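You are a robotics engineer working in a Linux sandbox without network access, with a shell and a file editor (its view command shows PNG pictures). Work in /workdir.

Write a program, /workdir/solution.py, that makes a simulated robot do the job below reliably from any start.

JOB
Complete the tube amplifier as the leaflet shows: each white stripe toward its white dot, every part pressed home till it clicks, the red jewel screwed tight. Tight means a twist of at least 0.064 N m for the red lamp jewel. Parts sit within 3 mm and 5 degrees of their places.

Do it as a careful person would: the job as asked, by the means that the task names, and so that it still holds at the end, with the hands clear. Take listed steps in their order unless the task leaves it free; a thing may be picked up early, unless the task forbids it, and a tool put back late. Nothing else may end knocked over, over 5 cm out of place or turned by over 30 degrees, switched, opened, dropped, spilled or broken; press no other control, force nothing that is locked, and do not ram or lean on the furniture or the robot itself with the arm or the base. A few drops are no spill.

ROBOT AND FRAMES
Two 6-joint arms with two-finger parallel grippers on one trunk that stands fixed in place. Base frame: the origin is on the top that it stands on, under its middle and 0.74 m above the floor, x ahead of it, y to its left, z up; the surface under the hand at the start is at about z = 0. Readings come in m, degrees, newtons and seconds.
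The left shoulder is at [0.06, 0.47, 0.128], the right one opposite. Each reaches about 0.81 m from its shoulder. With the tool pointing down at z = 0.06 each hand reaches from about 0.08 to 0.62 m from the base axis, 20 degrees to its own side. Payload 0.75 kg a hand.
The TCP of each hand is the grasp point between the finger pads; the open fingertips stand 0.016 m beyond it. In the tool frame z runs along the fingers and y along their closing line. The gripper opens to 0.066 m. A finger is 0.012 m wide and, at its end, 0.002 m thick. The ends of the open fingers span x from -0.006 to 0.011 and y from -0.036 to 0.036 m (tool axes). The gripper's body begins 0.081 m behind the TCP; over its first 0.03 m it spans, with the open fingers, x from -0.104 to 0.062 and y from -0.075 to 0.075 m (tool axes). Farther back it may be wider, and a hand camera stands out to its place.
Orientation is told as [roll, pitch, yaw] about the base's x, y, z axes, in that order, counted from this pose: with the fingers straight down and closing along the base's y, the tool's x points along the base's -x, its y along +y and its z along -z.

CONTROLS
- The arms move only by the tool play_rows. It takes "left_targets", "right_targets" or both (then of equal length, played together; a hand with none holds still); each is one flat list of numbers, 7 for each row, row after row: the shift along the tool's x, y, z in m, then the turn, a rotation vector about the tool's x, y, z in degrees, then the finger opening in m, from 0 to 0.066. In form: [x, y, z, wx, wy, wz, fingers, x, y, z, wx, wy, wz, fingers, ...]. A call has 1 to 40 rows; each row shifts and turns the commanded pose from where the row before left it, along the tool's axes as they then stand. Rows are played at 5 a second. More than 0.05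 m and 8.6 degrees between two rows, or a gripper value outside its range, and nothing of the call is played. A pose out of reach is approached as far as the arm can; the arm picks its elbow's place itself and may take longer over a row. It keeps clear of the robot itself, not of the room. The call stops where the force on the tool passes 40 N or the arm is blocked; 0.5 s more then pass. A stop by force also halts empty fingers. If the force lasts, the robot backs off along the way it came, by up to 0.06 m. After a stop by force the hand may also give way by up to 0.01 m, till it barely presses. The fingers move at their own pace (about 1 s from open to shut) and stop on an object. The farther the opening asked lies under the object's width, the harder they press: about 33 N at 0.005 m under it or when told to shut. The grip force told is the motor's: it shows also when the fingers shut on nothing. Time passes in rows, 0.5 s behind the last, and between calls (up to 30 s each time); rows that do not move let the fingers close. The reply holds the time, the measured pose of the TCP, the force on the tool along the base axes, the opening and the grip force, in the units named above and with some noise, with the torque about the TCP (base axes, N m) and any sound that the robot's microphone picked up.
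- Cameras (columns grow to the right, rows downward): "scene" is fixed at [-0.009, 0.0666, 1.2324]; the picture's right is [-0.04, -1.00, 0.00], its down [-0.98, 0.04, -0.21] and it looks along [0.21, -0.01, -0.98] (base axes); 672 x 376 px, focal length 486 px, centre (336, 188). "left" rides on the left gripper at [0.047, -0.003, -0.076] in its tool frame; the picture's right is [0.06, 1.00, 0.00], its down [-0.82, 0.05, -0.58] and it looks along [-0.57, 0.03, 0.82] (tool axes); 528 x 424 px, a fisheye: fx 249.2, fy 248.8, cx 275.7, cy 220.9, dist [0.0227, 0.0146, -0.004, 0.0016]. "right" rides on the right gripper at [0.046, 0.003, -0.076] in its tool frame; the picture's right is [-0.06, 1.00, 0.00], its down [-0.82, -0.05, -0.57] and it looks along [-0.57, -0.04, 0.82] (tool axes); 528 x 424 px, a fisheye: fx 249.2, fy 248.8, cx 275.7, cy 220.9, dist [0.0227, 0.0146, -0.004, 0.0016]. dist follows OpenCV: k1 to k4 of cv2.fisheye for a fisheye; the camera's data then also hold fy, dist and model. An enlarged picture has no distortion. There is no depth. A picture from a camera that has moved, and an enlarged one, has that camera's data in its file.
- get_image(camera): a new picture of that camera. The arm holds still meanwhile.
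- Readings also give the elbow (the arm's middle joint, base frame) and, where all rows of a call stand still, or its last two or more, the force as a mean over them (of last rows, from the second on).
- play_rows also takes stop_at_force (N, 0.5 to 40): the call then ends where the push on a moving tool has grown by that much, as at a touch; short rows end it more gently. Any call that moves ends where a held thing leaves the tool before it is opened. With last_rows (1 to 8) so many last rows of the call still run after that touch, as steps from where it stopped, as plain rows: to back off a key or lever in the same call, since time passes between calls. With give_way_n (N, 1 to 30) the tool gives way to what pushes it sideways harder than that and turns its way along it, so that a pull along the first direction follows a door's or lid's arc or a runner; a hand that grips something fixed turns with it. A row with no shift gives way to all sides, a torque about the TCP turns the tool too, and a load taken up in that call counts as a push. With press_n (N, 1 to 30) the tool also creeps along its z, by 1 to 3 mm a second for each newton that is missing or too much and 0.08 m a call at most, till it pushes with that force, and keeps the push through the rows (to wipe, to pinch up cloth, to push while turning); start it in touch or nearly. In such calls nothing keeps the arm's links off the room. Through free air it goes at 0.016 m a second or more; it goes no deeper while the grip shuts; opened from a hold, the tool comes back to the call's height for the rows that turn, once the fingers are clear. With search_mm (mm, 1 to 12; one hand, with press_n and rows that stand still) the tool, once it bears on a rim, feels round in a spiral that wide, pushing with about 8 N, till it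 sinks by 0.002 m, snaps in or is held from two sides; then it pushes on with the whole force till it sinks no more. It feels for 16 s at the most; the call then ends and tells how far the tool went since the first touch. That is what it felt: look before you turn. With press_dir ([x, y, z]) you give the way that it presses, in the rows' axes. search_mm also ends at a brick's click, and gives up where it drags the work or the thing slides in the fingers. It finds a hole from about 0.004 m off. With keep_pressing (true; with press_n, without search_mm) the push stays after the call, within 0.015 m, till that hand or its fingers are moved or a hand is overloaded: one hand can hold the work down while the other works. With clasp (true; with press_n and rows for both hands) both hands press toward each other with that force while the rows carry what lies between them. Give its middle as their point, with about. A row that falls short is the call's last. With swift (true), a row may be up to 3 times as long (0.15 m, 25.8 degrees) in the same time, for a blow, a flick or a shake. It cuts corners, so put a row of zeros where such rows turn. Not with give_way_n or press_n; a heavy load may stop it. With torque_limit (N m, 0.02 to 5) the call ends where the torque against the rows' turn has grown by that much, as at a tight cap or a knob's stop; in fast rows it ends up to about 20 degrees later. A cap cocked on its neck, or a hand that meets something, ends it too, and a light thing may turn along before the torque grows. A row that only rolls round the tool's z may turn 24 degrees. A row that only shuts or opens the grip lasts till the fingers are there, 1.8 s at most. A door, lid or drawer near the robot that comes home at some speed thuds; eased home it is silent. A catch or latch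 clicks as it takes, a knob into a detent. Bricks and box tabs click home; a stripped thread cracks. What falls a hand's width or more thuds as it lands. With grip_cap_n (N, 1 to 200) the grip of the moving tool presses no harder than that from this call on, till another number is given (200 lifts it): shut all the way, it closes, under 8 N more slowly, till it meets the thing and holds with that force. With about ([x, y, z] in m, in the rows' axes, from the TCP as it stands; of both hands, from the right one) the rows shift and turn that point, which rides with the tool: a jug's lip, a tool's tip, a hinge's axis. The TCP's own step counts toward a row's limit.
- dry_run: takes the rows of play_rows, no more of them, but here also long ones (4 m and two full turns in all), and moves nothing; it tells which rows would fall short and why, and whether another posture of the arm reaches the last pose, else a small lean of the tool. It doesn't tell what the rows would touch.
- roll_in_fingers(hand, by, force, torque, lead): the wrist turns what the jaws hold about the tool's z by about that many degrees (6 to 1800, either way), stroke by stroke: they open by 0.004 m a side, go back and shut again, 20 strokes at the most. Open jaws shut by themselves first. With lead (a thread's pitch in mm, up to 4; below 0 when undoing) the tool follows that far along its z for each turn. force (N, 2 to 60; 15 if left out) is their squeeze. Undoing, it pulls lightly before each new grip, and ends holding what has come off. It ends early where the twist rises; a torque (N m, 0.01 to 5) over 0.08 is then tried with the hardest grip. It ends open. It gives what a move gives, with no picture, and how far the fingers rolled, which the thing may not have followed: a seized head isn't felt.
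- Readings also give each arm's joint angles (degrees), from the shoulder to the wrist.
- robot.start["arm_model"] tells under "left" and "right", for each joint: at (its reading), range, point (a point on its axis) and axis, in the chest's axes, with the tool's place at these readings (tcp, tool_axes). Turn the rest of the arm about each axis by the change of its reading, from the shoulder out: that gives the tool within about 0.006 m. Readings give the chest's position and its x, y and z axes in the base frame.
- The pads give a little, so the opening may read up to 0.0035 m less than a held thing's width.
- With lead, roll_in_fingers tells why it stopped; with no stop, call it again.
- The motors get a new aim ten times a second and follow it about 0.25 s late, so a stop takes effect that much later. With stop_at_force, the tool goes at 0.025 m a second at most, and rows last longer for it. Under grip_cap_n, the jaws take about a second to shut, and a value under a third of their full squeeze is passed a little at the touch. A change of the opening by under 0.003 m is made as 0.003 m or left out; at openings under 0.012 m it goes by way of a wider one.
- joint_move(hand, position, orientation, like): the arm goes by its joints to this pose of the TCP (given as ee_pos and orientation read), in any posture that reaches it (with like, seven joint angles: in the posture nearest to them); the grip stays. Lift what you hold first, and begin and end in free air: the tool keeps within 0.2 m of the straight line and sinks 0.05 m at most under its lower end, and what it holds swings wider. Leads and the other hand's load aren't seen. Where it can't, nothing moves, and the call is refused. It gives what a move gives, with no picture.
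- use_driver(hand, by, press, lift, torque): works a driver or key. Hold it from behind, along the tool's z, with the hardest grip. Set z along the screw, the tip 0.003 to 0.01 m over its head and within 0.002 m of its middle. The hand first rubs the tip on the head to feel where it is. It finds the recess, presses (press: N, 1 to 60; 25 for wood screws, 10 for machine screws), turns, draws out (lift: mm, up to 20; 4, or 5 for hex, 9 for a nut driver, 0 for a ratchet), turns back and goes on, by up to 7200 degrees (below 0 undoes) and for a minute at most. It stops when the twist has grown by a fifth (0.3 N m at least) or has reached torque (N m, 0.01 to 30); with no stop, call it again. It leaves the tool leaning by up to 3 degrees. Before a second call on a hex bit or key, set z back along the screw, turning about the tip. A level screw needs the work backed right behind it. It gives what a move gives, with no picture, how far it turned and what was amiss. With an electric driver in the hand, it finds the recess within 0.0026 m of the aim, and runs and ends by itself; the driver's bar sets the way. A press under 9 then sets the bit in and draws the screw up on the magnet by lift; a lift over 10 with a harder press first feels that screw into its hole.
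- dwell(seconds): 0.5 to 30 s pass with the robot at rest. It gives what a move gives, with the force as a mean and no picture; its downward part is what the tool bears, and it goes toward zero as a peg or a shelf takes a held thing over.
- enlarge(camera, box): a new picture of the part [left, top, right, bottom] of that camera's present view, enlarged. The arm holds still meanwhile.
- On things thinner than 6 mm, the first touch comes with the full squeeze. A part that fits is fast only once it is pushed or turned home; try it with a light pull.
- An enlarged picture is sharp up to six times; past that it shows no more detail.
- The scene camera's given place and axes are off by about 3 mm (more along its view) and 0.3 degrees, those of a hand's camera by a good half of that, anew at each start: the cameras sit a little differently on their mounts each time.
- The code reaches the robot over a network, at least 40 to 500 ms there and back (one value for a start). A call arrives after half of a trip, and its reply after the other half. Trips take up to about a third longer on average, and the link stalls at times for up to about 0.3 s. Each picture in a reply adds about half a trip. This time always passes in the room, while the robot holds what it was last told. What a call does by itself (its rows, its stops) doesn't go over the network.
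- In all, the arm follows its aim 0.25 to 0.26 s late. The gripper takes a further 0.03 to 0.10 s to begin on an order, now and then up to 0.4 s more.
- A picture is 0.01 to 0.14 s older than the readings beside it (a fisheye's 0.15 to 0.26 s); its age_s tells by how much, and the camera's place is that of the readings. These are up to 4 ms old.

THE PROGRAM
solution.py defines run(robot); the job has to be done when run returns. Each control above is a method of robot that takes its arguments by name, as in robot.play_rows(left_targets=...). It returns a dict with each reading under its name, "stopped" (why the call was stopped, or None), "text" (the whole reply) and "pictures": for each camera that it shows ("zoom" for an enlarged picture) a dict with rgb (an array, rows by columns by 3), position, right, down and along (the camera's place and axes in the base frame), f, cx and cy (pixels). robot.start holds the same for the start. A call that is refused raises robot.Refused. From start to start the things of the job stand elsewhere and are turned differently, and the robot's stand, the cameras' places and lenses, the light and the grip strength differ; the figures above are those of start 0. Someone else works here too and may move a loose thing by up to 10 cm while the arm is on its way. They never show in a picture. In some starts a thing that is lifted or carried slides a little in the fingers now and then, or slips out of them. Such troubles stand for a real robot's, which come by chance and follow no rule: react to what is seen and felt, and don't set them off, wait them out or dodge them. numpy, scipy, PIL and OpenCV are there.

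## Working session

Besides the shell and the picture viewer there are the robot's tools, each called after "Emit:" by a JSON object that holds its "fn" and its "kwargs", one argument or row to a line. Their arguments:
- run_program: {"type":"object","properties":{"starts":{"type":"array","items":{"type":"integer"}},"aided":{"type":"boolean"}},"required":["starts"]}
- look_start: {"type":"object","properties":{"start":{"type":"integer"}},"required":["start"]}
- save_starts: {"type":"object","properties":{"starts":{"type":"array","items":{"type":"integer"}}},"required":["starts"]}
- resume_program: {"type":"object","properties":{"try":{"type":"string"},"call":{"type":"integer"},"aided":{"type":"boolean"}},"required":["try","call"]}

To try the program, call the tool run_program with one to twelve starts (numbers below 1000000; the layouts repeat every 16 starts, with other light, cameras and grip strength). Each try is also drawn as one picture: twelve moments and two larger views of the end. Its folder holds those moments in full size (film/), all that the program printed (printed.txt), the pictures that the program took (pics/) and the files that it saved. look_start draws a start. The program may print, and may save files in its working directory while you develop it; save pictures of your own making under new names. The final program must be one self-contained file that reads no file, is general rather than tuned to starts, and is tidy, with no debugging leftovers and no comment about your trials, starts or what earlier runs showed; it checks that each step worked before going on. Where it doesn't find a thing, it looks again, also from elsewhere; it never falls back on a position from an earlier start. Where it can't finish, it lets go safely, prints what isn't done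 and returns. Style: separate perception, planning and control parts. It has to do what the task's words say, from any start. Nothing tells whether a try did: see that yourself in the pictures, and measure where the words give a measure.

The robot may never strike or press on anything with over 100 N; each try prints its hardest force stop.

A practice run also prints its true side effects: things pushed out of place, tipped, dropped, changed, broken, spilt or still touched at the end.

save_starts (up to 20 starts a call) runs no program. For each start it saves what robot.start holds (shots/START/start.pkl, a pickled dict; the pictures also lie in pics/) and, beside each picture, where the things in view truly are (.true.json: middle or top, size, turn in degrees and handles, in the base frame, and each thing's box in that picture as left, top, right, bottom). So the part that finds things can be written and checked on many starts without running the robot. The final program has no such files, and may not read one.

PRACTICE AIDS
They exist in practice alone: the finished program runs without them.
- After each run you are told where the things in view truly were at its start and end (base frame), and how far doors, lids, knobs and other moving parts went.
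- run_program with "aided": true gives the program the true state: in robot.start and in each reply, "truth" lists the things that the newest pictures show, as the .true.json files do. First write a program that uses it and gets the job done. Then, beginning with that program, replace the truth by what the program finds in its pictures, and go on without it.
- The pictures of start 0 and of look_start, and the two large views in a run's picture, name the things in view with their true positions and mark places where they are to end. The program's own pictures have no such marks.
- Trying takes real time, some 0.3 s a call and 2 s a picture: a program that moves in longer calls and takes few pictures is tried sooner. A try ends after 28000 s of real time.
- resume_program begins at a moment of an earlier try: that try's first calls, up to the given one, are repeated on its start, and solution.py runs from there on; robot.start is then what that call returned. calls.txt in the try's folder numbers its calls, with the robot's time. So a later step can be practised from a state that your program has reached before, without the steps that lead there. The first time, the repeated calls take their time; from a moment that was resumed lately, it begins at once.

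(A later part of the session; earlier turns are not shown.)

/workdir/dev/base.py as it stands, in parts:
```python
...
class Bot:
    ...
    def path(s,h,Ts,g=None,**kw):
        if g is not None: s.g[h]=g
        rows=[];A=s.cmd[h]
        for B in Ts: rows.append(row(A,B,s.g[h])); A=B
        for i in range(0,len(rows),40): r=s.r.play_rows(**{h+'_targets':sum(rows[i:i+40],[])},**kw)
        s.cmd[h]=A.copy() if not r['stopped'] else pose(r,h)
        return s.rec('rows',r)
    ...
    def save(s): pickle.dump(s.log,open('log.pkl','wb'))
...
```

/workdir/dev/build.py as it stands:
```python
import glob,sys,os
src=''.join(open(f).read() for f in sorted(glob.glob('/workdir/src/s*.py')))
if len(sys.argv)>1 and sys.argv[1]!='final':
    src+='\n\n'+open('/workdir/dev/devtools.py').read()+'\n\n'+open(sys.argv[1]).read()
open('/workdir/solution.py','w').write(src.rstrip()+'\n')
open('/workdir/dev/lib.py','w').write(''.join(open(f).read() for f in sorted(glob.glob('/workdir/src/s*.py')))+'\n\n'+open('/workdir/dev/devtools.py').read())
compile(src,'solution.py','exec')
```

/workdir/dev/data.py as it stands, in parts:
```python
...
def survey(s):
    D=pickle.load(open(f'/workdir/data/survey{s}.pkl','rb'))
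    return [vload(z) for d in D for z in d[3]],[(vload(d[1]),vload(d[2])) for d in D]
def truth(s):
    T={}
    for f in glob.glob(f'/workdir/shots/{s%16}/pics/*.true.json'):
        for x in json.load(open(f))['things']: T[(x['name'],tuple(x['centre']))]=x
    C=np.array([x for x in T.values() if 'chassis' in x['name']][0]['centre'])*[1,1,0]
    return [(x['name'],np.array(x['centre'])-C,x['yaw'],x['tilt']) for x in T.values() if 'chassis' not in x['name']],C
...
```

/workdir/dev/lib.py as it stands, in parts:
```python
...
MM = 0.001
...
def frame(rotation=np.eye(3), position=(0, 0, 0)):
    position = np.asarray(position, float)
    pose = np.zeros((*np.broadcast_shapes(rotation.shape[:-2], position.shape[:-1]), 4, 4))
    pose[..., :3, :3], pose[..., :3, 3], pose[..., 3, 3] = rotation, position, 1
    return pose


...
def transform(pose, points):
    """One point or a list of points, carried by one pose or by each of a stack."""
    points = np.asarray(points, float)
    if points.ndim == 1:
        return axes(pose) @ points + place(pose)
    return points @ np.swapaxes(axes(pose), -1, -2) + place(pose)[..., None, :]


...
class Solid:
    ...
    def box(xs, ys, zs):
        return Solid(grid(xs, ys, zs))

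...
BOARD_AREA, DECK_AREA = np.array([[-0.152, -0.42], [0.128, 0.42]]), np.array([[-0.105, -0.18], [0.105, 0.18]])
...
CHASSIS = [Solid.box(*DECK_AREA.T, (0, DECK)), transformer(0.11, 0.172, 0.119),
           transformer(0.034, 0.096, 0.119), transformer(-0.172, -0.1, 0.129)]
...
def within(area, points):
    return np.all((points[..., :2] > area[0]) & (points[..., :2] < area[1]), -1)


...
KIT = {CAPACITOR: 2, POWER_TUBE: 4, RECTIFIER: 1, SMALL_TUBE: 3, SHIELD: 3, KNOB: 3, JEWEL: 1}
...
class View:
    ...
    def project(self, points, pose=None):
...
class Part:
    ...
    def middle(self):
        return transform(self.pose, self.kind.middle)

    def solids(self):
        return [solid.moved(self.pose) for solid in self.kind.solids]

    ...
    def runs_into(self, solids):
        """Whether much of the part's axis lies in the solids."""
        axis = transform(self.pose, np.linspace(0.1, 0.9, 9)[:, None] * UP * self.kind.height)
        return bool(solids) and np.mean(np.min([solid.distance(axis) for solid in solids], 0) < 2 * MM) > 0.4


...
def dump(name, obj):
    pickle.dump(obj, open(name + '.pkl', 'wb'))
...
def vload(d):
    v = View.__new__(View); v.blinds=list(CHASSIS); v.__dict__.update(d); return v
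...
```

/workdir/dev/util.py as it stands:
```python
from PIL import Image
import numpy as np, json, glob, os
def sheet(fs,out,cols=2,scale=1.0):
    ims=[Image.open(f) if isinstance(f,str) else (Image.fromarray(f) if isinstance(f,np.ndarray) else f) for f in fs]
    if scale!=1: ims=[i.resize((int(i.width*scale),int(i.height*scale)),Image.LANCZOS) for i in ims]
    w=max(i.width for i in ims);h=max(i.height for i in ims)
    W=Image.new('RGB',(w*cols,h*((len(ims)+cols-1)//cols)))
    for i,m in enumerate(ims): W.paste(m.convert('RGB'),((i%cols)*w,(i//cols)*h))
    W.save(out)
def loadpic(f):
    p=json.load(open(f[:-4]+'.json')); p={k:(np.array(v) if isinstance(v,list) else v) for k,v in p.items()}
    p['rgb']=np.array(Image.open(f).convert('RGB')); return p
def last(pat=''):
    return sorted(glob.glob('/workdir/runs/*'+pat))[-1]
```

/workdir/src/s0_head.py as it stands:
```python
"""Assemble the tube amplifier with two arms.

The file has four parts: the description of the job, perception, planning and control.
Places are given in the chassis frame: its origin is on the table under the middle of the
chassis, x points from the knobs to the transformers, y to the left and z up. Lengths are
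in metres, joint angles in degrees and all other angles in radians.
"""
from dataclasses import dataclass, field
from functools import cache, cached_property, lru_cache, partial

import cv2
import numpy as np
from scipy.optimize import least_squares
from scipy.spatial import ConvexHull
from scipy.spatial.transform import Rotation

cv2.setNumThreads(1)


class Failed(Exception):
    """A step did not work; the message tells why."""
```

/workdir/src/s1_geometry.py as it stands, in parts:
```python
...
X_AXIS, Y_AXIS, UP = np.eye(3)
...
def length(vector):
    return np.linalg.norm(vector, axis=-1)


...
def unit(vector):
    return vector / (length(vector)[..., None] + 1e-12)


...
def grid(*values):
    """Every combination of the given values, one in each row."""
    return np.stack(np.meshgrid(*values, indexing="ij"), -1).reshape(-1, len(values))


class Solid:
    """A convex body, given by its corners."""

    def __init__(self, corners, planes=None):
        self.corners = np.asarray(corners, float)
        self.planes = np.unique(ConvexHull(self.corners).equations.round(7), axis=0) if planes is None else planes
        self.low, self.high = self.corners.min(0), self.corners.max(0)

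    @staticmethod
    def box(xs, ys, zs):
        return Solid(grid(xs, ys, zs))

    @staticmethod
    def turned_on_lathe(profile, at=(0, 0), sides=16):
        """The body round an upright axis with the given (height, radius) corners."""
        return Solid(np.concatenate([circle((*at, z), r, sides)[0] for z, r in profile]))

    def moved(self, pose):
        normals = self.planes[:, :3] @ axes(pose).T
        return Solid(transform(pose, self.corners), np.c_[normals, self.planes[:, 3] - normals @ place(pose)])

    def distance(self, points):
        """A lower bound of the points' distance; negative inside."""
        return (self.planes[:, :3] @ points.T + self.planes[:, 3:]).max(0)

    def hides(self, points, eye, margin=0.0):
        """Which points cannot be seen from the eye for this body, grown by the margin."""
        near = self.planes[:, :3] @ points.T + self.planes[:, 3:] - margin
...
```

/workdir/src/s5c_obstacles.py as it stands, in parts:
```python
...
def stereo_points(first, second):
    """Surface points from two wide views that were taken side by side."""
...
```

View /workdir/pics/a.png

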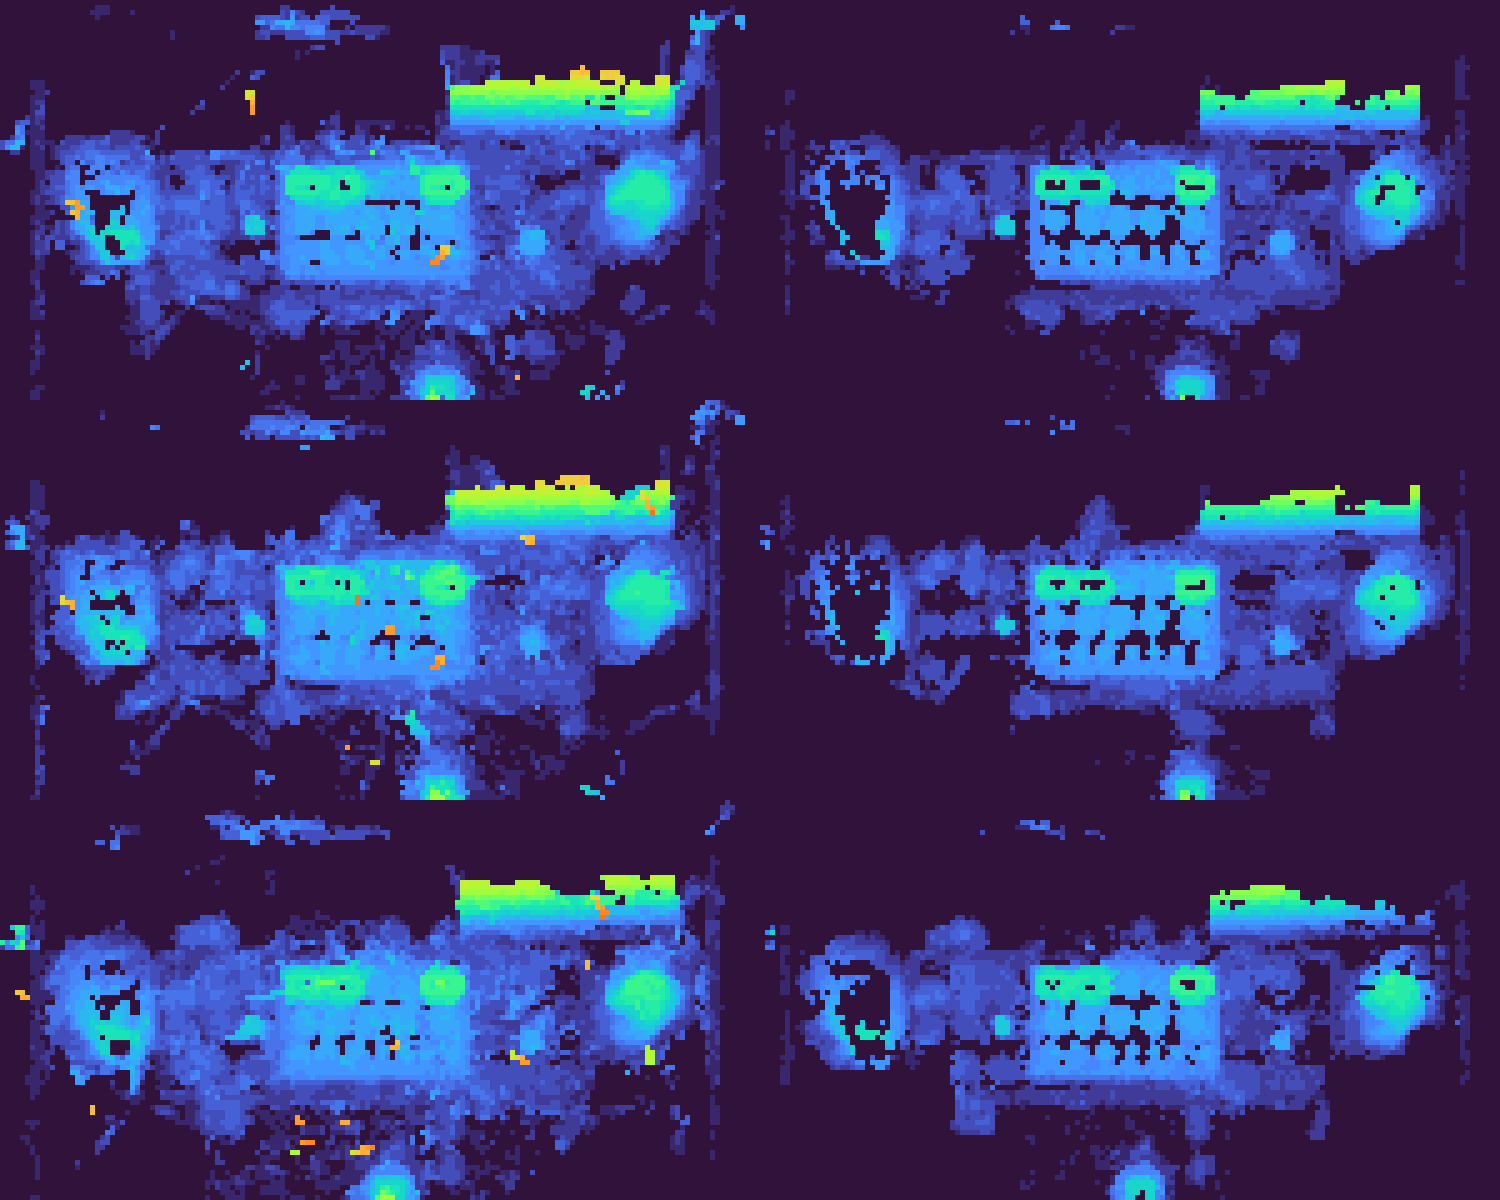

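```bash
cd /workdir
cat >> src/s5c_obstacles.py <<'E'
VOXEL, ROOM_CORNER, ROOM_SHAPE = 0.01, np.array([-0.36, -0.75, 0.0]), (80, 150, 24)


def filled_voxels(first, second):
    """Which voxels of the room hold a surface, as one pair of views tells."""
    cells = np.floor((stereo_points(first, second) - ROOM_CORNER) / VOXEL).astype(int)
    counts = np.zeros(ROOM_SHAPE, np.int32)
    np.add.at(counts, tuple(cells[np.all((cells >= 0) & (cells < ROOM_SHAPE), 1)].T), 1)
    return counts >= 4


def find_obstacles(votes, known):
    """Convex bodies round the large things that the voxels' votes show, apart from known solids."""
    centres = (grid(*map(np.arange, ROOM_SHAPE)) + 0.5) * VOXEL + ROOM_CORNER
    backed = (votes > 0) & (ndimage.maximum_filter(votes, 3) > 1)
    free = backed.ravel() & (centres[:, 2] > 0.02) & ~within(BOARD_AREA, centres)
    free[free] = np.min([solid.distance(centres[free]) for solid in known], 0) > 0.015
    labels, count = ndimage.label(free.reshape(ROOM_SHAPE), np.ones((3, 3, 3)))
    obstacles = []
    for label in range(1, count + 1):
        points = centres[labels.ravel() == label]
        if len(points) > 60 and points[:, 2].max() > 0.05:
            lean = np.append(np.polyfit(points[:, 2], points[:, :2], 1)[0], 1)
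            extremes = [points, points * [1, 1, 0]]
            if points[:, 2].max() > 0.17:
                # It goes on above what the cameras saw: carry it on along its lean.
                extremes = [points + lean * (height - points[:, 2:]) for height in (0.0, 0.33)]
                extremes.append(extremes[1] * [1, 1, 0])
            obstacles.append(Solid.around(np.concatenate(extremes)))
    return obstacles


E
python3 - <<'E'
p='src/s1_geometry.py'; s=open(p).read()
s=s.replace('''    def moved(self, pose):''','''    @staticmethod
    def around(points, faces=40):
        """A body with few faces that holds all the points."""
        hull = ConvexHull(points)
        a, b, c = np.moveaxis(points[hull.simplices], 1, 0)
        normals = unit(grid(*[(-1, 0, 1)] * 3)[np.arange(27) != 13])
        for normal in hull.equations[np.argsort(-length(np.cross(b - a, c - a))), :3]:
            if len(normals) < faces and (normals @ normal).max() < 0.995:
                normals = np.r_[normals, [normal]]
        return Solid(points[hull.vertices], np.c_[normals, -(points @ normals.T).max(0)])

    def moved(self, pose):''')
open(p,'w').write(s)
p='src/s0_head.py'; s=open(p).read()
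s=s.replace("from scipy.optimize","from scipy import ndimage\nfrom scipy.optimize")
open(p,'w').write(s)
E
python3 dev/build.py dev/e7.py; cd dev; cat > t17.py <<'E'
from data import *
ims=[]; KK={k.name:k for k in KIT}
for s in map(int,sys.argv[1:]):
    _,F=survey(s); T,C=truth(s); votes=sum(filled_voxels(a,b).astype(np.uint8) for a,b in F)
    parts=[Part(KK[n],p,sc) for n,p,sc in pickle.load(open(f'/workdir/data/found{s}.pkl','rb'))]
    pole=Solid.turned_on_lathe([(0,0.06),(0.6,0.06)],-C[:2])
    O=find_obstacles(votes,CHASSIS+[pole]+[x for p in parts if p.score>0.5 and p.middle[0]<0.14 for x in p.solids()])
    pickle.dump([(o.corners,o.planes) for o in O],open(f'/workdir/data/obst{s}.pkl','wb'))
    print(s,[(np.round(o.low*100).astype(int).tolist(),np.round(o.high*100).astype(int).tolist()) for o in O],[(p.kind.name,round(float(p.score),2)) for p in parts if p.runs_into(O)])
E
python3 t17.py 0 1 2 3 4 5 6 7 8 9 10 11 12 13 14 15; python3 - <<'E'
import pickle
D=pickle.load(open('/workdir/runs/008_start4/grip.pkl','rb')); print(type(D),len(D),[type(x) for x in D[0]] if isinstance(D,list) else D.keys())
E
sed -n 1,25p e2.py
```

```text
0 [([-22, -22, 0], [-15, 8, 6]), ([-12, 43, 0], [17, 66, 12]), ([-11, -65, 0], [56, -4, 33]), ([14, -14, 0], [17, 12, 6])] [('small tube', 0.54), ('small tube', 0.53), ('tube shield', 0.43)]
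1 [([-32, -36, 0], [-15, -2, 8]), ([-10, 43, 0], [18, 66, 12]), ([-12, -76, 0], [55, 19, 33])] [('pointer knob', 0.73), ('pointer knob', 0.73), ('pointer knob', 0.72), ('red jewel', 0.66), ('tube shield', 0.62), ('black power tube', 0.51), ('small tube', 0.5), ('small tube', 0.48), ('tube shield', 0.45), ('pointer knob', 0.45)]
2 [([-12, 43, 0], [18, 66, 12]), ([-11, -68, 0], [49, 10, 33]), ([14, -10, 0], [16, 5, 6]), ([38, 21, 0], [40, 34, 6])] [('tube shield', 0.71), ('pointer knob', 0.68), ('red jewel', 0.58), ('tube shield', 0.49)]
3 [([-12, -70, 0], [52, 21, 33]), ([-8, 43, 0], [18, 66, 12]), ([14, -12, 0], [19, 18, 6])] [('pointer knob', 0.72), ('tube shield', 0.55), ('small tube', 0.54)]
4 [([-9, 43, 0], [17, 64, 12]), ([-12, -68, 0], [54, 2, 33])] [('pointer knob', 0.77), ('tube shield', 0.76), ('pointer knob', 0.74), ('red jewel', 0.6), ('small tube', 0.55), ('tube shield', 0.46)]
5 [([-30, -26, 0], [-15, 4, 6]), ([-10, 38, 0], [18, 64, 12]), ([-7, -66, 0], [17, -42, 14]), ([8, -113, 0], [50, 35, 33]), ([15, 70, 0], [18, 75, 14])] [('tube shield', 0.71), ('black power tube', 0.67), ('pointer knob', 0.66), ('black power tube', 0.55), ('tube shield', 0.51), ('pointer knob', 0.37)]
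6 [([-32, -7, 0], [-22, 5, 8]), ([-20, -34, 0], [-15, -3, 6]), ([-10, 43, 0], [17, 66, 12]), ([-12, -87, 0], [46, 28, 33]), ([15, 70, 0], [20, 74, 10])] [('tube shield', 0.7), ('red jewel', 0.67), ('tube shield', 0.67), ('pointer knob', 0.62), ('small tube', 0.61), ('tube shield', 0.61), ('black power tube', 0.55), ('tube shield', 0.41), ('pointer knob', 0.37)]
7 [([-30, -17, 0], [-15, -6, 6]), ([-12, 43, 0], [18, 66, 12]), ([-11, -86, 0], [48, 23, 33])] [('pointer knob', 0.7), ('tube shield', 0.67), ('black power tube', 0.58), ('tube shield', 0.58), ('small tube', 0.54), ('small tube', 0.54), ('small tube', 0.45), ('pointer knob', 0.43)]
8 [([-30, 2, 0], [-24, 14, 6]), ([-9, 43, 0], [18, 66, 12]), ([-13, -96, 0], [52, 40, 33]), ([15, 70, 0], [21, 74, 14])] [('pointer knob', 0.71), ('red jewel', 0.67), ('pointer knob', 0.67), ('black power tube', 0.66), ('small tube', 0.6), ('black power tube', 0.58), ('small tube', 0.53), ('pointer knob', 0.48)]
9 [([-10, 43, 0], [17, 66, 12]), ([-9, -65, 0], [41, 13, 33])] [('tube shield', 0.76), ('pointer knob', 0.64), ('tube shield', 0.61), ('red jewel', 0.58), ('small tube', 0.51)]
10 [([-12, 40, 0], [18, 64, 12]), ([-10, -75, 0], [41, 20, 33])] [('pointer knob', 0.72), ('pointer knob', 0.66), ('tube shield', 0.65), ('black power tube', 0.6), ('small tube', 0.6), ('red jewel', 0.58), ('pointer knob', 0.33)]
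11 [([-12, 42, 0], [18, 66, 12]), ([-12, -93, 0], [45, 37, 33]), ([15, 70, 0], [19, 75, 14])] [('pointer knob', 0.69), ('pointer knob', 0.65), ('red jewel', 0.64), ('black power tube', 0.53), ('small tube', 0.52), ('black power tube', 0.51), ('tube shield', 0.41), ('pointer knob', 0.33)]
12 [([-10, 43, 0], [17, 66, 12]), ([-10, -70, 0], [51, 18, 33]), ([38, 18, 0], [40, 31, 6])] [('tube shield', 0.66), ('pointer knob', 0.62), ('small tube', 0.51), ('tube shield', 0.46)]
13 [([-9, 43, 0], [18, 64, 12]), ([-10, -67, 0], [46, 17, 33]), ([14, 15, 0], [21, 36, 6]), ([14, 70, 0], [20, 75, 8])] [('black power tube', 0.64), ('pointer knob', 0.64), ('small tube', 0.62), ('black power tube', 0.6), ('red jewel', 0.56)]
14 [([-9, 38, 0], [20, 66, 12]), ([-11, -70, 0], [54, 13, 33]), ([36, 24, 0], [40, 34, 6])] [('pointer knob', 0.76), ('tube shield', 0.74), ('red jewel', 0.62), ('small tube', 0.57), ('tube shield', 0.45)]
15 [([-12, 43, 0], [17, 64, 12]), ([-11, -68, 0], [48, 5, 33]), ([38, 9, 0], [42, 24, 8])] [('tube shield', 0.71), ('black power tube', 0.61), ('red jewel', 0.6), ('tube shield', 0.41)]
<class 'list'> 5 [<class 'numpy.ndarray'>, <class 'float'>, <class 'dict'>, <class 'dict'>]
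def run(robot):
    arms=dsetup(robot); V=[]; L,R=arms['left'],arms['right']
    things=[t for t in dtruth(robot) if 'chassis' not in t[0]]
    things+=[('jewel',np.array([0.21,-0.07,0.01]),0,0),('post',np.array([-0.071,-0.157,0.065]),0,0),('shaft',np.array([-0.066,-0.013,0.065]),0,0),('capsock',np.array([0.07,-0.011,0.065]),0,0),('oct',np.array([-0.004,0.077,0.065]),0,0),('nov',np.array([-0.069,0.095,0.06]),0,0)]
    for a in (L,R):
        for n,p,yaw,tilt in things:
            if (p[1]+0.13>0.05)!=(a is L): continue
            mz=0.15 if abs(p[1])<0.3 and p[0]>-0.1 else 0.12
            for pref in ([0,0,-1],[0.7,a.kin.side*0.3,-0.7]):
                dlook(a,p,0.23,pref,mz)
                V.append((n,p,vstate(a.close_up(cube(p,0.055 if 'tube' in n or 'capac' in n else 0.02)))))
        a.follow([PARK])
    dump('views',V)
    # gripper shape
    G=[]
    dgoto(R,frame(rot_z(rad(90))@rot_y(rad(-90))@TOOL_DOWN,[-0.1,-0.13,0.25]))
    q0=R.joints()
    for op in (0.066,0.03):
        R.opening=op
        for roll in ((0,90,180,270) if op>0.05 else (0,)):
            q=q0.copy(); q[5]=(q0[5]+roll+180)%360-180; q[5]=np.clip(q[5],-174,174); R.follow([q]); R.play([R.command]*3)
            c=transform(R.pose(),[0,0,-0.09])
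            if roll==0 and op>0.05: dlook(L,c+[0,0.0,0],0.33,[0,-0.2,-1],0.36)
            G.append((R.pose(),R.value('finger_gap'),vstate(L.close_up(cube(c,0.13))),vstate(L.close_up(cube(transform(R.pose(),[0,0,-0.03]),0.06)))))
    dump('grip',G)
```

```bash
cd /workdir; python3 - <<'E'
p='src/s1_geometry.py'; s=open(p).read()
a=s.index('    @staticmethod\n    def around'); b=s.index('    def moved(self, pose):')
s=s[:a]+s[b:]
open(p,'w').write(s)
p='src/s5c_obstacles.py'; s=open(p).read()
a=s.index('def find_obstacles')
s=s[:a]+'''def obstacle_heights(votes, known):
    """A height map of the large things that the voxels' votes show, apart from the known solids."""
    centres = (grid(*map(np.arange, ROOM_SHAPE)) + 0.5) * VOXEL + ROOM_CORNER
    backed = (votes > 0) & (ndimage.maximum_filter(votes, 3) > 1)
    other = backed.ravel() & (centres[:, 2] > 0.03) & ~within(BOARD_AREA, centres)
    other[other] = np.min([solid.distance(centres[other]) for solid in known], 0) > 0.015
    labels, _ = ndimage.label(other.reshape(ROOM_SHAPE), np.ones((3, 3, 3)))
    tall_voxels = np.bincount(labels.ravel(), other & (centres[:, 2] > 0.06))
    heights = ((tall_voxels > 40)[labels] * np.arange(1, ROOM_SHAPE[2] + 1)).max(2) * VOXEL
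    heights = ndimage.grey_closing(ndimage.median_filter(heights, 3), (9, 9))
    # Above and behind a tall thing the cameras have seen nothing, so all that is taken to be filled.
    behind_tall = ndimage.maximum_filter1d(np.maximum.accumulate(heights, 0), 13, 1) > 0.155
    return np.where(behind_tall & (np.maximum.accumulate(heights, 0) > 0.08), 0.34, heights)


class Terrain:
    """The body under a height map."""

    def __init__(self, heights):
        filled = heights[..., None] > (np.arange(48) + 0.5) * VOXEL
        filled[0, 0, 0] = True
        self.field = (ndimage.distance_transform_edt(~filled) - 0.5).astype(np.float32) * VOXEL
        self.low, self.high = ROOM_CORNER, ROOM_CORNER + np.multiply(filled.shape, VOXEL)

    def distance(self, points):
        return ndimage.map_coordinates(self.field, ((points - ROOM_CORNER) / VOXEL - 0.5).T, order=1, mode="nearest")

    def hides(self, points, eye, margin=0.0):
        along = points + np.linspace(0.1, 0.9, 12)[:, None, None] * (eye - points)
        return self.distance(along.reshape(-1, 3)).reshape(12, -1).min(0) < margin


'''
open(p,'w').write(s)
E
python3 dev/build.py dev/e7.py; cd dev; cat > t17.py <<'E'
from data import *
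ims=[]; KK={k.name:k for k in KIT}
for s in map(int,sys.argv[1:]):
    f=f'/workdir/data/votes{s}.npy'
    if not os.path.exists(f): _,F=survey(s); np.save(f,sum(filled_voxels(a,b).astype(np.uint8) for a,b in F))
    votes=np.load(f); T,C=truth(s)
    parts=[Part(KK[n],p,sc) for n,p,sc in pickle.load(open(f'/workdir/data/found{s}.pkl','rb'))]
    pole=Solid.turned_on_lathe([(0,0.06),(0.6,0.06)],-C[:2])
    H=obstacle_heights(votes,CHASSIS+[pole]); O=[Terrain(H)]
    print(s,[(p.kind.name,round(float(p.score),2),p.middle.round(2).tolist(),round(float(O[0].distance(p.middle[None])[0]),3)) for p in parts if O[0].distance(p.middle[None])<0.025])
    ims.append(cv2.resize(cv2.applyColorMap((H*700).astype(np.uint8),cv2.COLORMAP_TURBO)[::-1,::-1,::-1],None,fx=2.4,fy=2.4,interpolation=cv2.INTER_NEAREST))
sheet(ims,'/workdir/pics/a.png',cols=4)
E
python3 t17.py 0 1 2 3 4 5 6 7 8 9 10 11 12 13 14 15
```

```text
0 [('black power tube', 0.63, [0.03, 0.4, 0.02], 0.023), ('tube shield', 0.43, [0.18, -0.2, 0.01], -0.005)]
1 [('small tube', 0.5, [0.11, -0.39, 0.02], 0.025), ('tube shield', 0.45, [0.17, -0.52, 0.02], -0.005)]
2 [('tube shield', 0.71, [0.12, -0.39, 0.02], 0.009), ('tube shield', 0.49, [0.19, -0.53, 0.02], -0.005)]
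3 [('tube shield', 0.55, [0.14, -0.21, 0.01], -0.003)]
4 [('small tube', 0.55, [0.12, -0.38, 0.02], 0.02), ('tube shield', 0.46, [0.19, -0.57, 0.02], -0.005)]
5 [('tube shield', 0.61, [0.11, -0.39, 0.02], 0.022), ('tube shield', 0.51, [0.19, -0.53, 0.02], -0.005)]
6 [('black power tube', 0.55, [0.19, -0.01, 0.02], -0.005), ('tube shield', 0.41, [0.17, -0.31, 0.01], -0.005), ('pointer knob', 0.37, [0.12, 0.0, 0.01], 0.013)]
7 [('pointer knob', 0.7, [0.12, -0.36, 0.02], 0.009), ('tube shield', 0.58, [0.14, -0.21, 0.01], -0.001), ('small tube', 0.54, [0.15, -0.15, 0.01], -0.005)]
8 [('small tube', 0.53, [0.12, -0.21, 0.02], 0.01)]
9 [('tube shield', 0.61, [0.19, -0.54, 0.01], -0.005)]
10 [('black power tube', 0.55, [-0.13, 0.48, 0.01], -0.001), ('pointer knob', 0.33, [0.2, -0.51, 0.01], -0.005)]
11 [('brown rectifier', 0.6, [-0.13, 0.46, 0.02], -0.004), ('black power tube', 0.55, [-0.04, 0.41, 0.02], 0.012), ('tube shield', 0.41, [0.17, -0.55, 0.01], -0.005)]
12 [('tube shield', 0.46, [0.14, -0.34, 0.01], 0.008)]
13 []
14 [('brown rectifier', 0.66, [-0.13, 0.47, 0.02], 0.014), ('red jewel', 0.62, [0.13, -0.34, 0.02], 0.013), ('tube shield', 0.45, [0.14, -0.23, 0.0], 0.006)]
15 [('black power tube', 0.61, [0.19, -0.06, 0.01], -0.005), ('tube shield', 0.41, [0.19, -0.49, 0.02], -0.005)]
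```

View /workdir/pics/a.png

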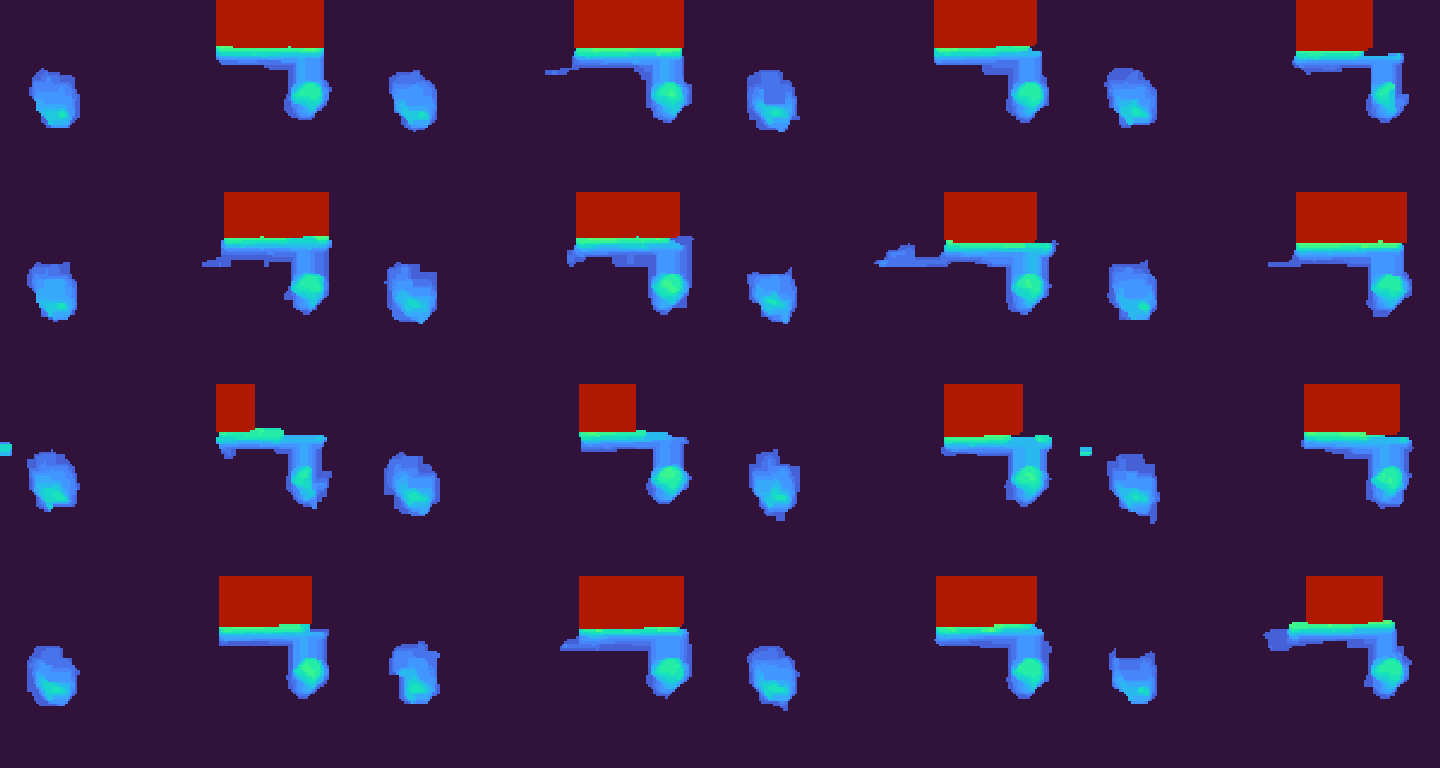

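```bash
cd /workdir; python3 - <<'E'
p='src/s1_geometry.py'; s=open(p).read()
s=s.replace('''    def moved(self, pose):''','''    @staticmethod
    def around(points):
        """A body with 26 faces that holds all the points."""
        normals = unit(np.delete(grid(*[(-1, 0, 1)] * 3), 13, 0))
        return Solid(points, np.c_[normals, -(points @ normals.T).max(0)])

    def moved(self, pose):''')
open(p,'w').write(s)
p='src/s5c_obstacles.py'; s=open(p).read()
a=s.index('def obstacle_heights')
s=s[:a]+'''def body_round(points):
    """A convex body for a thing that stands on the table. A flat one is a leaning panel like the
    leaflet, which reaches higher than the cameras saw."""
    flat = points
    for tolerance in (0.03, 0.015, 0.015):
        middle = flat.mean(0)
        normal = np.linalg.svd(flat - middle, full_matrices=False)[2][2]
        flat = points[np.abs((points - middle) @ normal) < tolerance]
    if len(flat) < 0.85 * len(points) or abs(normal[2]) > 0.7:
        return Solid.around(np.r_[points, points * [1, 1, 0]])
    across = unit(np.cross(normal, UP))
    lean, sides = np.cross(across, normal), (flat - middle) @ across
    corners = np.array([middle + across * side + lean * (height - middle[2]) / lean[2] + normal * thickness
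                        for side in (sides.min() - VOXEL / 2, sides.max() + VOXEL / 2)
                        for height in (0.0, 0.33) for thickness in (-0.003, 0.003)])
    return Solid(np.r_[corners, corners * [1, 1, 0]])


def find_obstacles(votes, known):
    """Bodies round the large things that the voxels' votes show, apart from the known solids."""
    centres = (grid(*map(np.arange, ROOM_SHAPE)) + 0.5) * VOXEL + ROOM_CORNER
    backed = (votes > 0) & (ndimage.maximum_filter(votes, 3) > 1)
    other = backed.ravel() & (centres[:, 2] > 0.05) & ~within(BOARD_AREA + [[-0.02, 0], [0.02, 0]], centres)
    other[other] = np.min([solid.distance(centres[other]) for solid in known], 0) > 0.015
    labels, count = ndimage.label(other.reshape(ROOM_SHAPE), np.ones((3, 3, 3)))
    clusters = [centres[labels.ravel() == label] for label in range(1, count + 1)]
    return [body_round(points) for points in clusters if np.sum(points[:, 2] > 0.06) > 40]


'''
open(p,'w').write(s)
E
python3 dev/build.py dev/e7.py; cd dev; cat > t17.py <<'E'
from data import *
ims=[]; KK={k.name:k for k in KIT}
for s in map(int,sys.argv[1:]):
    votes=np.load(f'/workdir/data/votes{s}.npy'); T,C=truth(s)
    parts=[Part(KK[n],p,sc) for n,p,sc in pickle.load(open(f'/workdir/data/found{s}.pkl','rb'))]
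    pole=Solid.turned_on_lathe([(0,0.06),(0.6,0.06)],-C[:2])
    O=find_obstacles(votes,CHASSIS+[pole])
    print(s,[(np.round(o.low*100).astype(int).tolist(),np.round(o.high*100).astype(int).tolist()) for o in O],[(p.kind.name,round(float(p.score),2)) for p in parts if p.runs_into(O)])
E
python3 t17.py 0 1 2 3 4 5 6 7 8 9 10 11 12 13 14 15
```

```text
0 [([-8, 44, 0], [12, 62, 12]), ([-4, -62, 0], [14, -46, 12]), ([16, -60, 0], [36, -15, 33])] [('tube shield', 0.43)]
1 [([-8, 44, 0], [11, 62, 12]), ([-6, -62, 0], [14, -46, 14]), ([16, -59, 0], [36, -14, 33])] [('tube shield', 0.45)]
2 [([-12, 45, 0], [8, 62, 12]), ([-4, -62, 0], [16, -46, 14]), ([16, -59, 0], [37, -13, 33])] [('tube shield', 0.49)]
3 [([-8, 45, 0], [11, 62, 12]), ([-4, -60, 0], [12, -46, 12]), ([15, -60, 0], [35, -14, 33])] []
4 [([-9, 44, 0], [11, 62, 12]), ([-4, -62, 0], [14, -46, 14]), ([17, -63, 0], [37, -17, 33])] [('tube shield', 0.46)]
5 [([-10, 44, 0], [11, 62, 12]), ([-4, -62, 0], [12, -46, 14]), ([17, -61, 0], [37, -13, 33])] [('tube shield', 0.51)]
6 [([-10, 45, 0], [10, 62, 12]), ([-4, -60, 0], [14, -46, 14]), ([15, -64, 0], [35, -18, 33])] [('tube shield', 0.41)]
7 [([-8, 44, 0], [12, 62, 12]), ([-4, -62, 0], [14, -46, 14]), ([14, -60, 0], [35, -14, 33])] [('small tube', 0.54)]
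8 [([-8, -60, 0], [12, -46, 14]), ([-8, 44, 0], [12, 62, 12]), ([14, 70, 0], [20, 72, 33]), ([15, -61, 0], [38, -15, 33])] [('pointer knob', 0.48)]
9 [([-10, 44, 0], [12, 62, 12]), ([-4, -62, 0], [16, -46, 14]), ([16, -61, 0], [37, -15, 33])] [('tube shield', 0.61)]
10 [([-8, 45, 0], [10, 62, 12]), ([-4, -62, 0], [12, -46, 14]), ([14, -63, 0], [35, -18, 33])] [('pointer knob', 0.33)]
11 [([-9, 45, 0], [8, 62, 12]), ([-5, -62, 0], [12, -46, 14]), ([14, 69, 0], [19, 72, 33]), ([15, -63, 0], [36, -18, 33]), ([19, -53, 0], [31, -46, 33])] [('tube shield', 0.41)]
12 [([-9, 45, 0], [9, 62, 12]), ([-4, -62, 0], [14, -46, 14]), ([15, -61, 0], [35, -16, 33])] []
13 [([-8, 44, 0], [12, 62, 12]), ([-4, -62, 0], [14, -46, 14]), ([15, -61, 0], [35, -15, 33])] []
14 [([-8, 45, 0], [10, 62, 12]), ([-4, -60, 0], [15, -46, 14]), ([15, -60, 0], [37, -14, 33])] []
15 [([-8, 44, 0], [11, 62, 12]), ([-4, -62, 0], [14, -46, 14]), ([15, -56, 0], [37, -10, 33])] [('tube shield', 0.41)]
```

```bash
cd /workdir; cat > src/s3b_body.py <<'E'
# ======================================================================================
# The arms: their shape
# ======================================================================================

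PAD = np.array([0.003, 0.0, 0.0])
FINGER_TIP = 0.016
# Cuts through a finger: z in the tool frame, least and greatest x, thickness.
FINGER_CUTS = np.array([[16, -3, 9, 2], [-20, -12, 14, 14], [-60, -27, 27, 26], [-81, -30, 30, 28]]) * MM
# Boxes of the hand in the tool frame: rail, camera, motor and wrist.
HAND_BOXES = np.array([[(-36, 36), (-75, 75), (-125, -81)], [(28, 64), (-20, 20), (-112, -70)],
                       [(-125, -35), (-28, 28), (-160, -82)], [(-40, 40), (-40, 40), (-240, -125)]]) * MM


def finger_solids(opening):
    return [Solid([(x, side * (opening / 2 + out), z) for z, low, high, thickness in FINGER_CUTS
                   for x in (low, high) for out in (0, thickness)]) for side in (1, -1)]


def box_balls(box, radius):
    """Balls along the edges and over the faces of a box, as rows of centre and radius."""
    lines = [np.linspace(low + radius, high - radius, int((high - low) / (2.2 * radius)) + 1) for low, high in box]
    centres = grid(*lines)
    outer = np.any((centres == centres.min(0)) | (centres == centres.max(0)), 1)
    return np.c_[centres[outer], np.full(outer.sum(), 1.2 * radius)]


@cache
def hand_balls(opening):
    """Balls that fill the hand, in the tool frame."""
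    balls = [box_balls(box, radius) for box, radius in zip(HAND_BOXES, (0.011, 0.011, 0.014, 0.02))]
    for z in np.array([15, 10, 4, -3, -11, -20, -30, -42, -56, -70]) * MM:
        low, high, thickness = (np.interp(-z, -FINGER_CUTS[:, 0], FINGER_CUTS[:, k]) for k in (1, 2, 3))
        radius = thickness / 2
        balls += [[(x, side * (opening / 2 + radius), z, radius) for side in (1, -1)
                   for x in np.linspace(low + radius, high - radius, 3)]]
    return np.concatenate(balls)


E
python3 dev/build.py dev/e7.py; cd dev; cat > t18.py <<'E'
from data import *
D=pickle.load(open('/workdir/runs/008_start4/grip.pkl','rb')); ims=[]
for T,gap,a,b in D[:4]:
    for v in (vload(a),):
        im=v.rgb.copy()
        for S in finger_solids(gap)+[Solid.box(*b) for b in HAND_BOXES]:
            px=v.project(transform(T,S.corners)).astype(np.float32); cv2.polylines(im,[cv2.convexHull(px).astype(int)],True,(0,255,0),1)
        ims.append(im)
for T,gap,a,b in D[:2]:
    v=vload(b); im=v.rgb.copy()
    for S in finger_solids(gap):
        px=v.project(transform(T,S.corners)).astype(np.float32); cv2.polylines(im,[cv2.convexHull(px).astype(int)],True,(0,255,0),1)
    ims.append(im)
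sheet([(255*(i/255.)**.6).astype(np.uint8) for i in ims],'/workdir/pics/a.png',cols=3); print(len(hand_balls(0.04)))
E
python3 t18.py
```

```text
140
```

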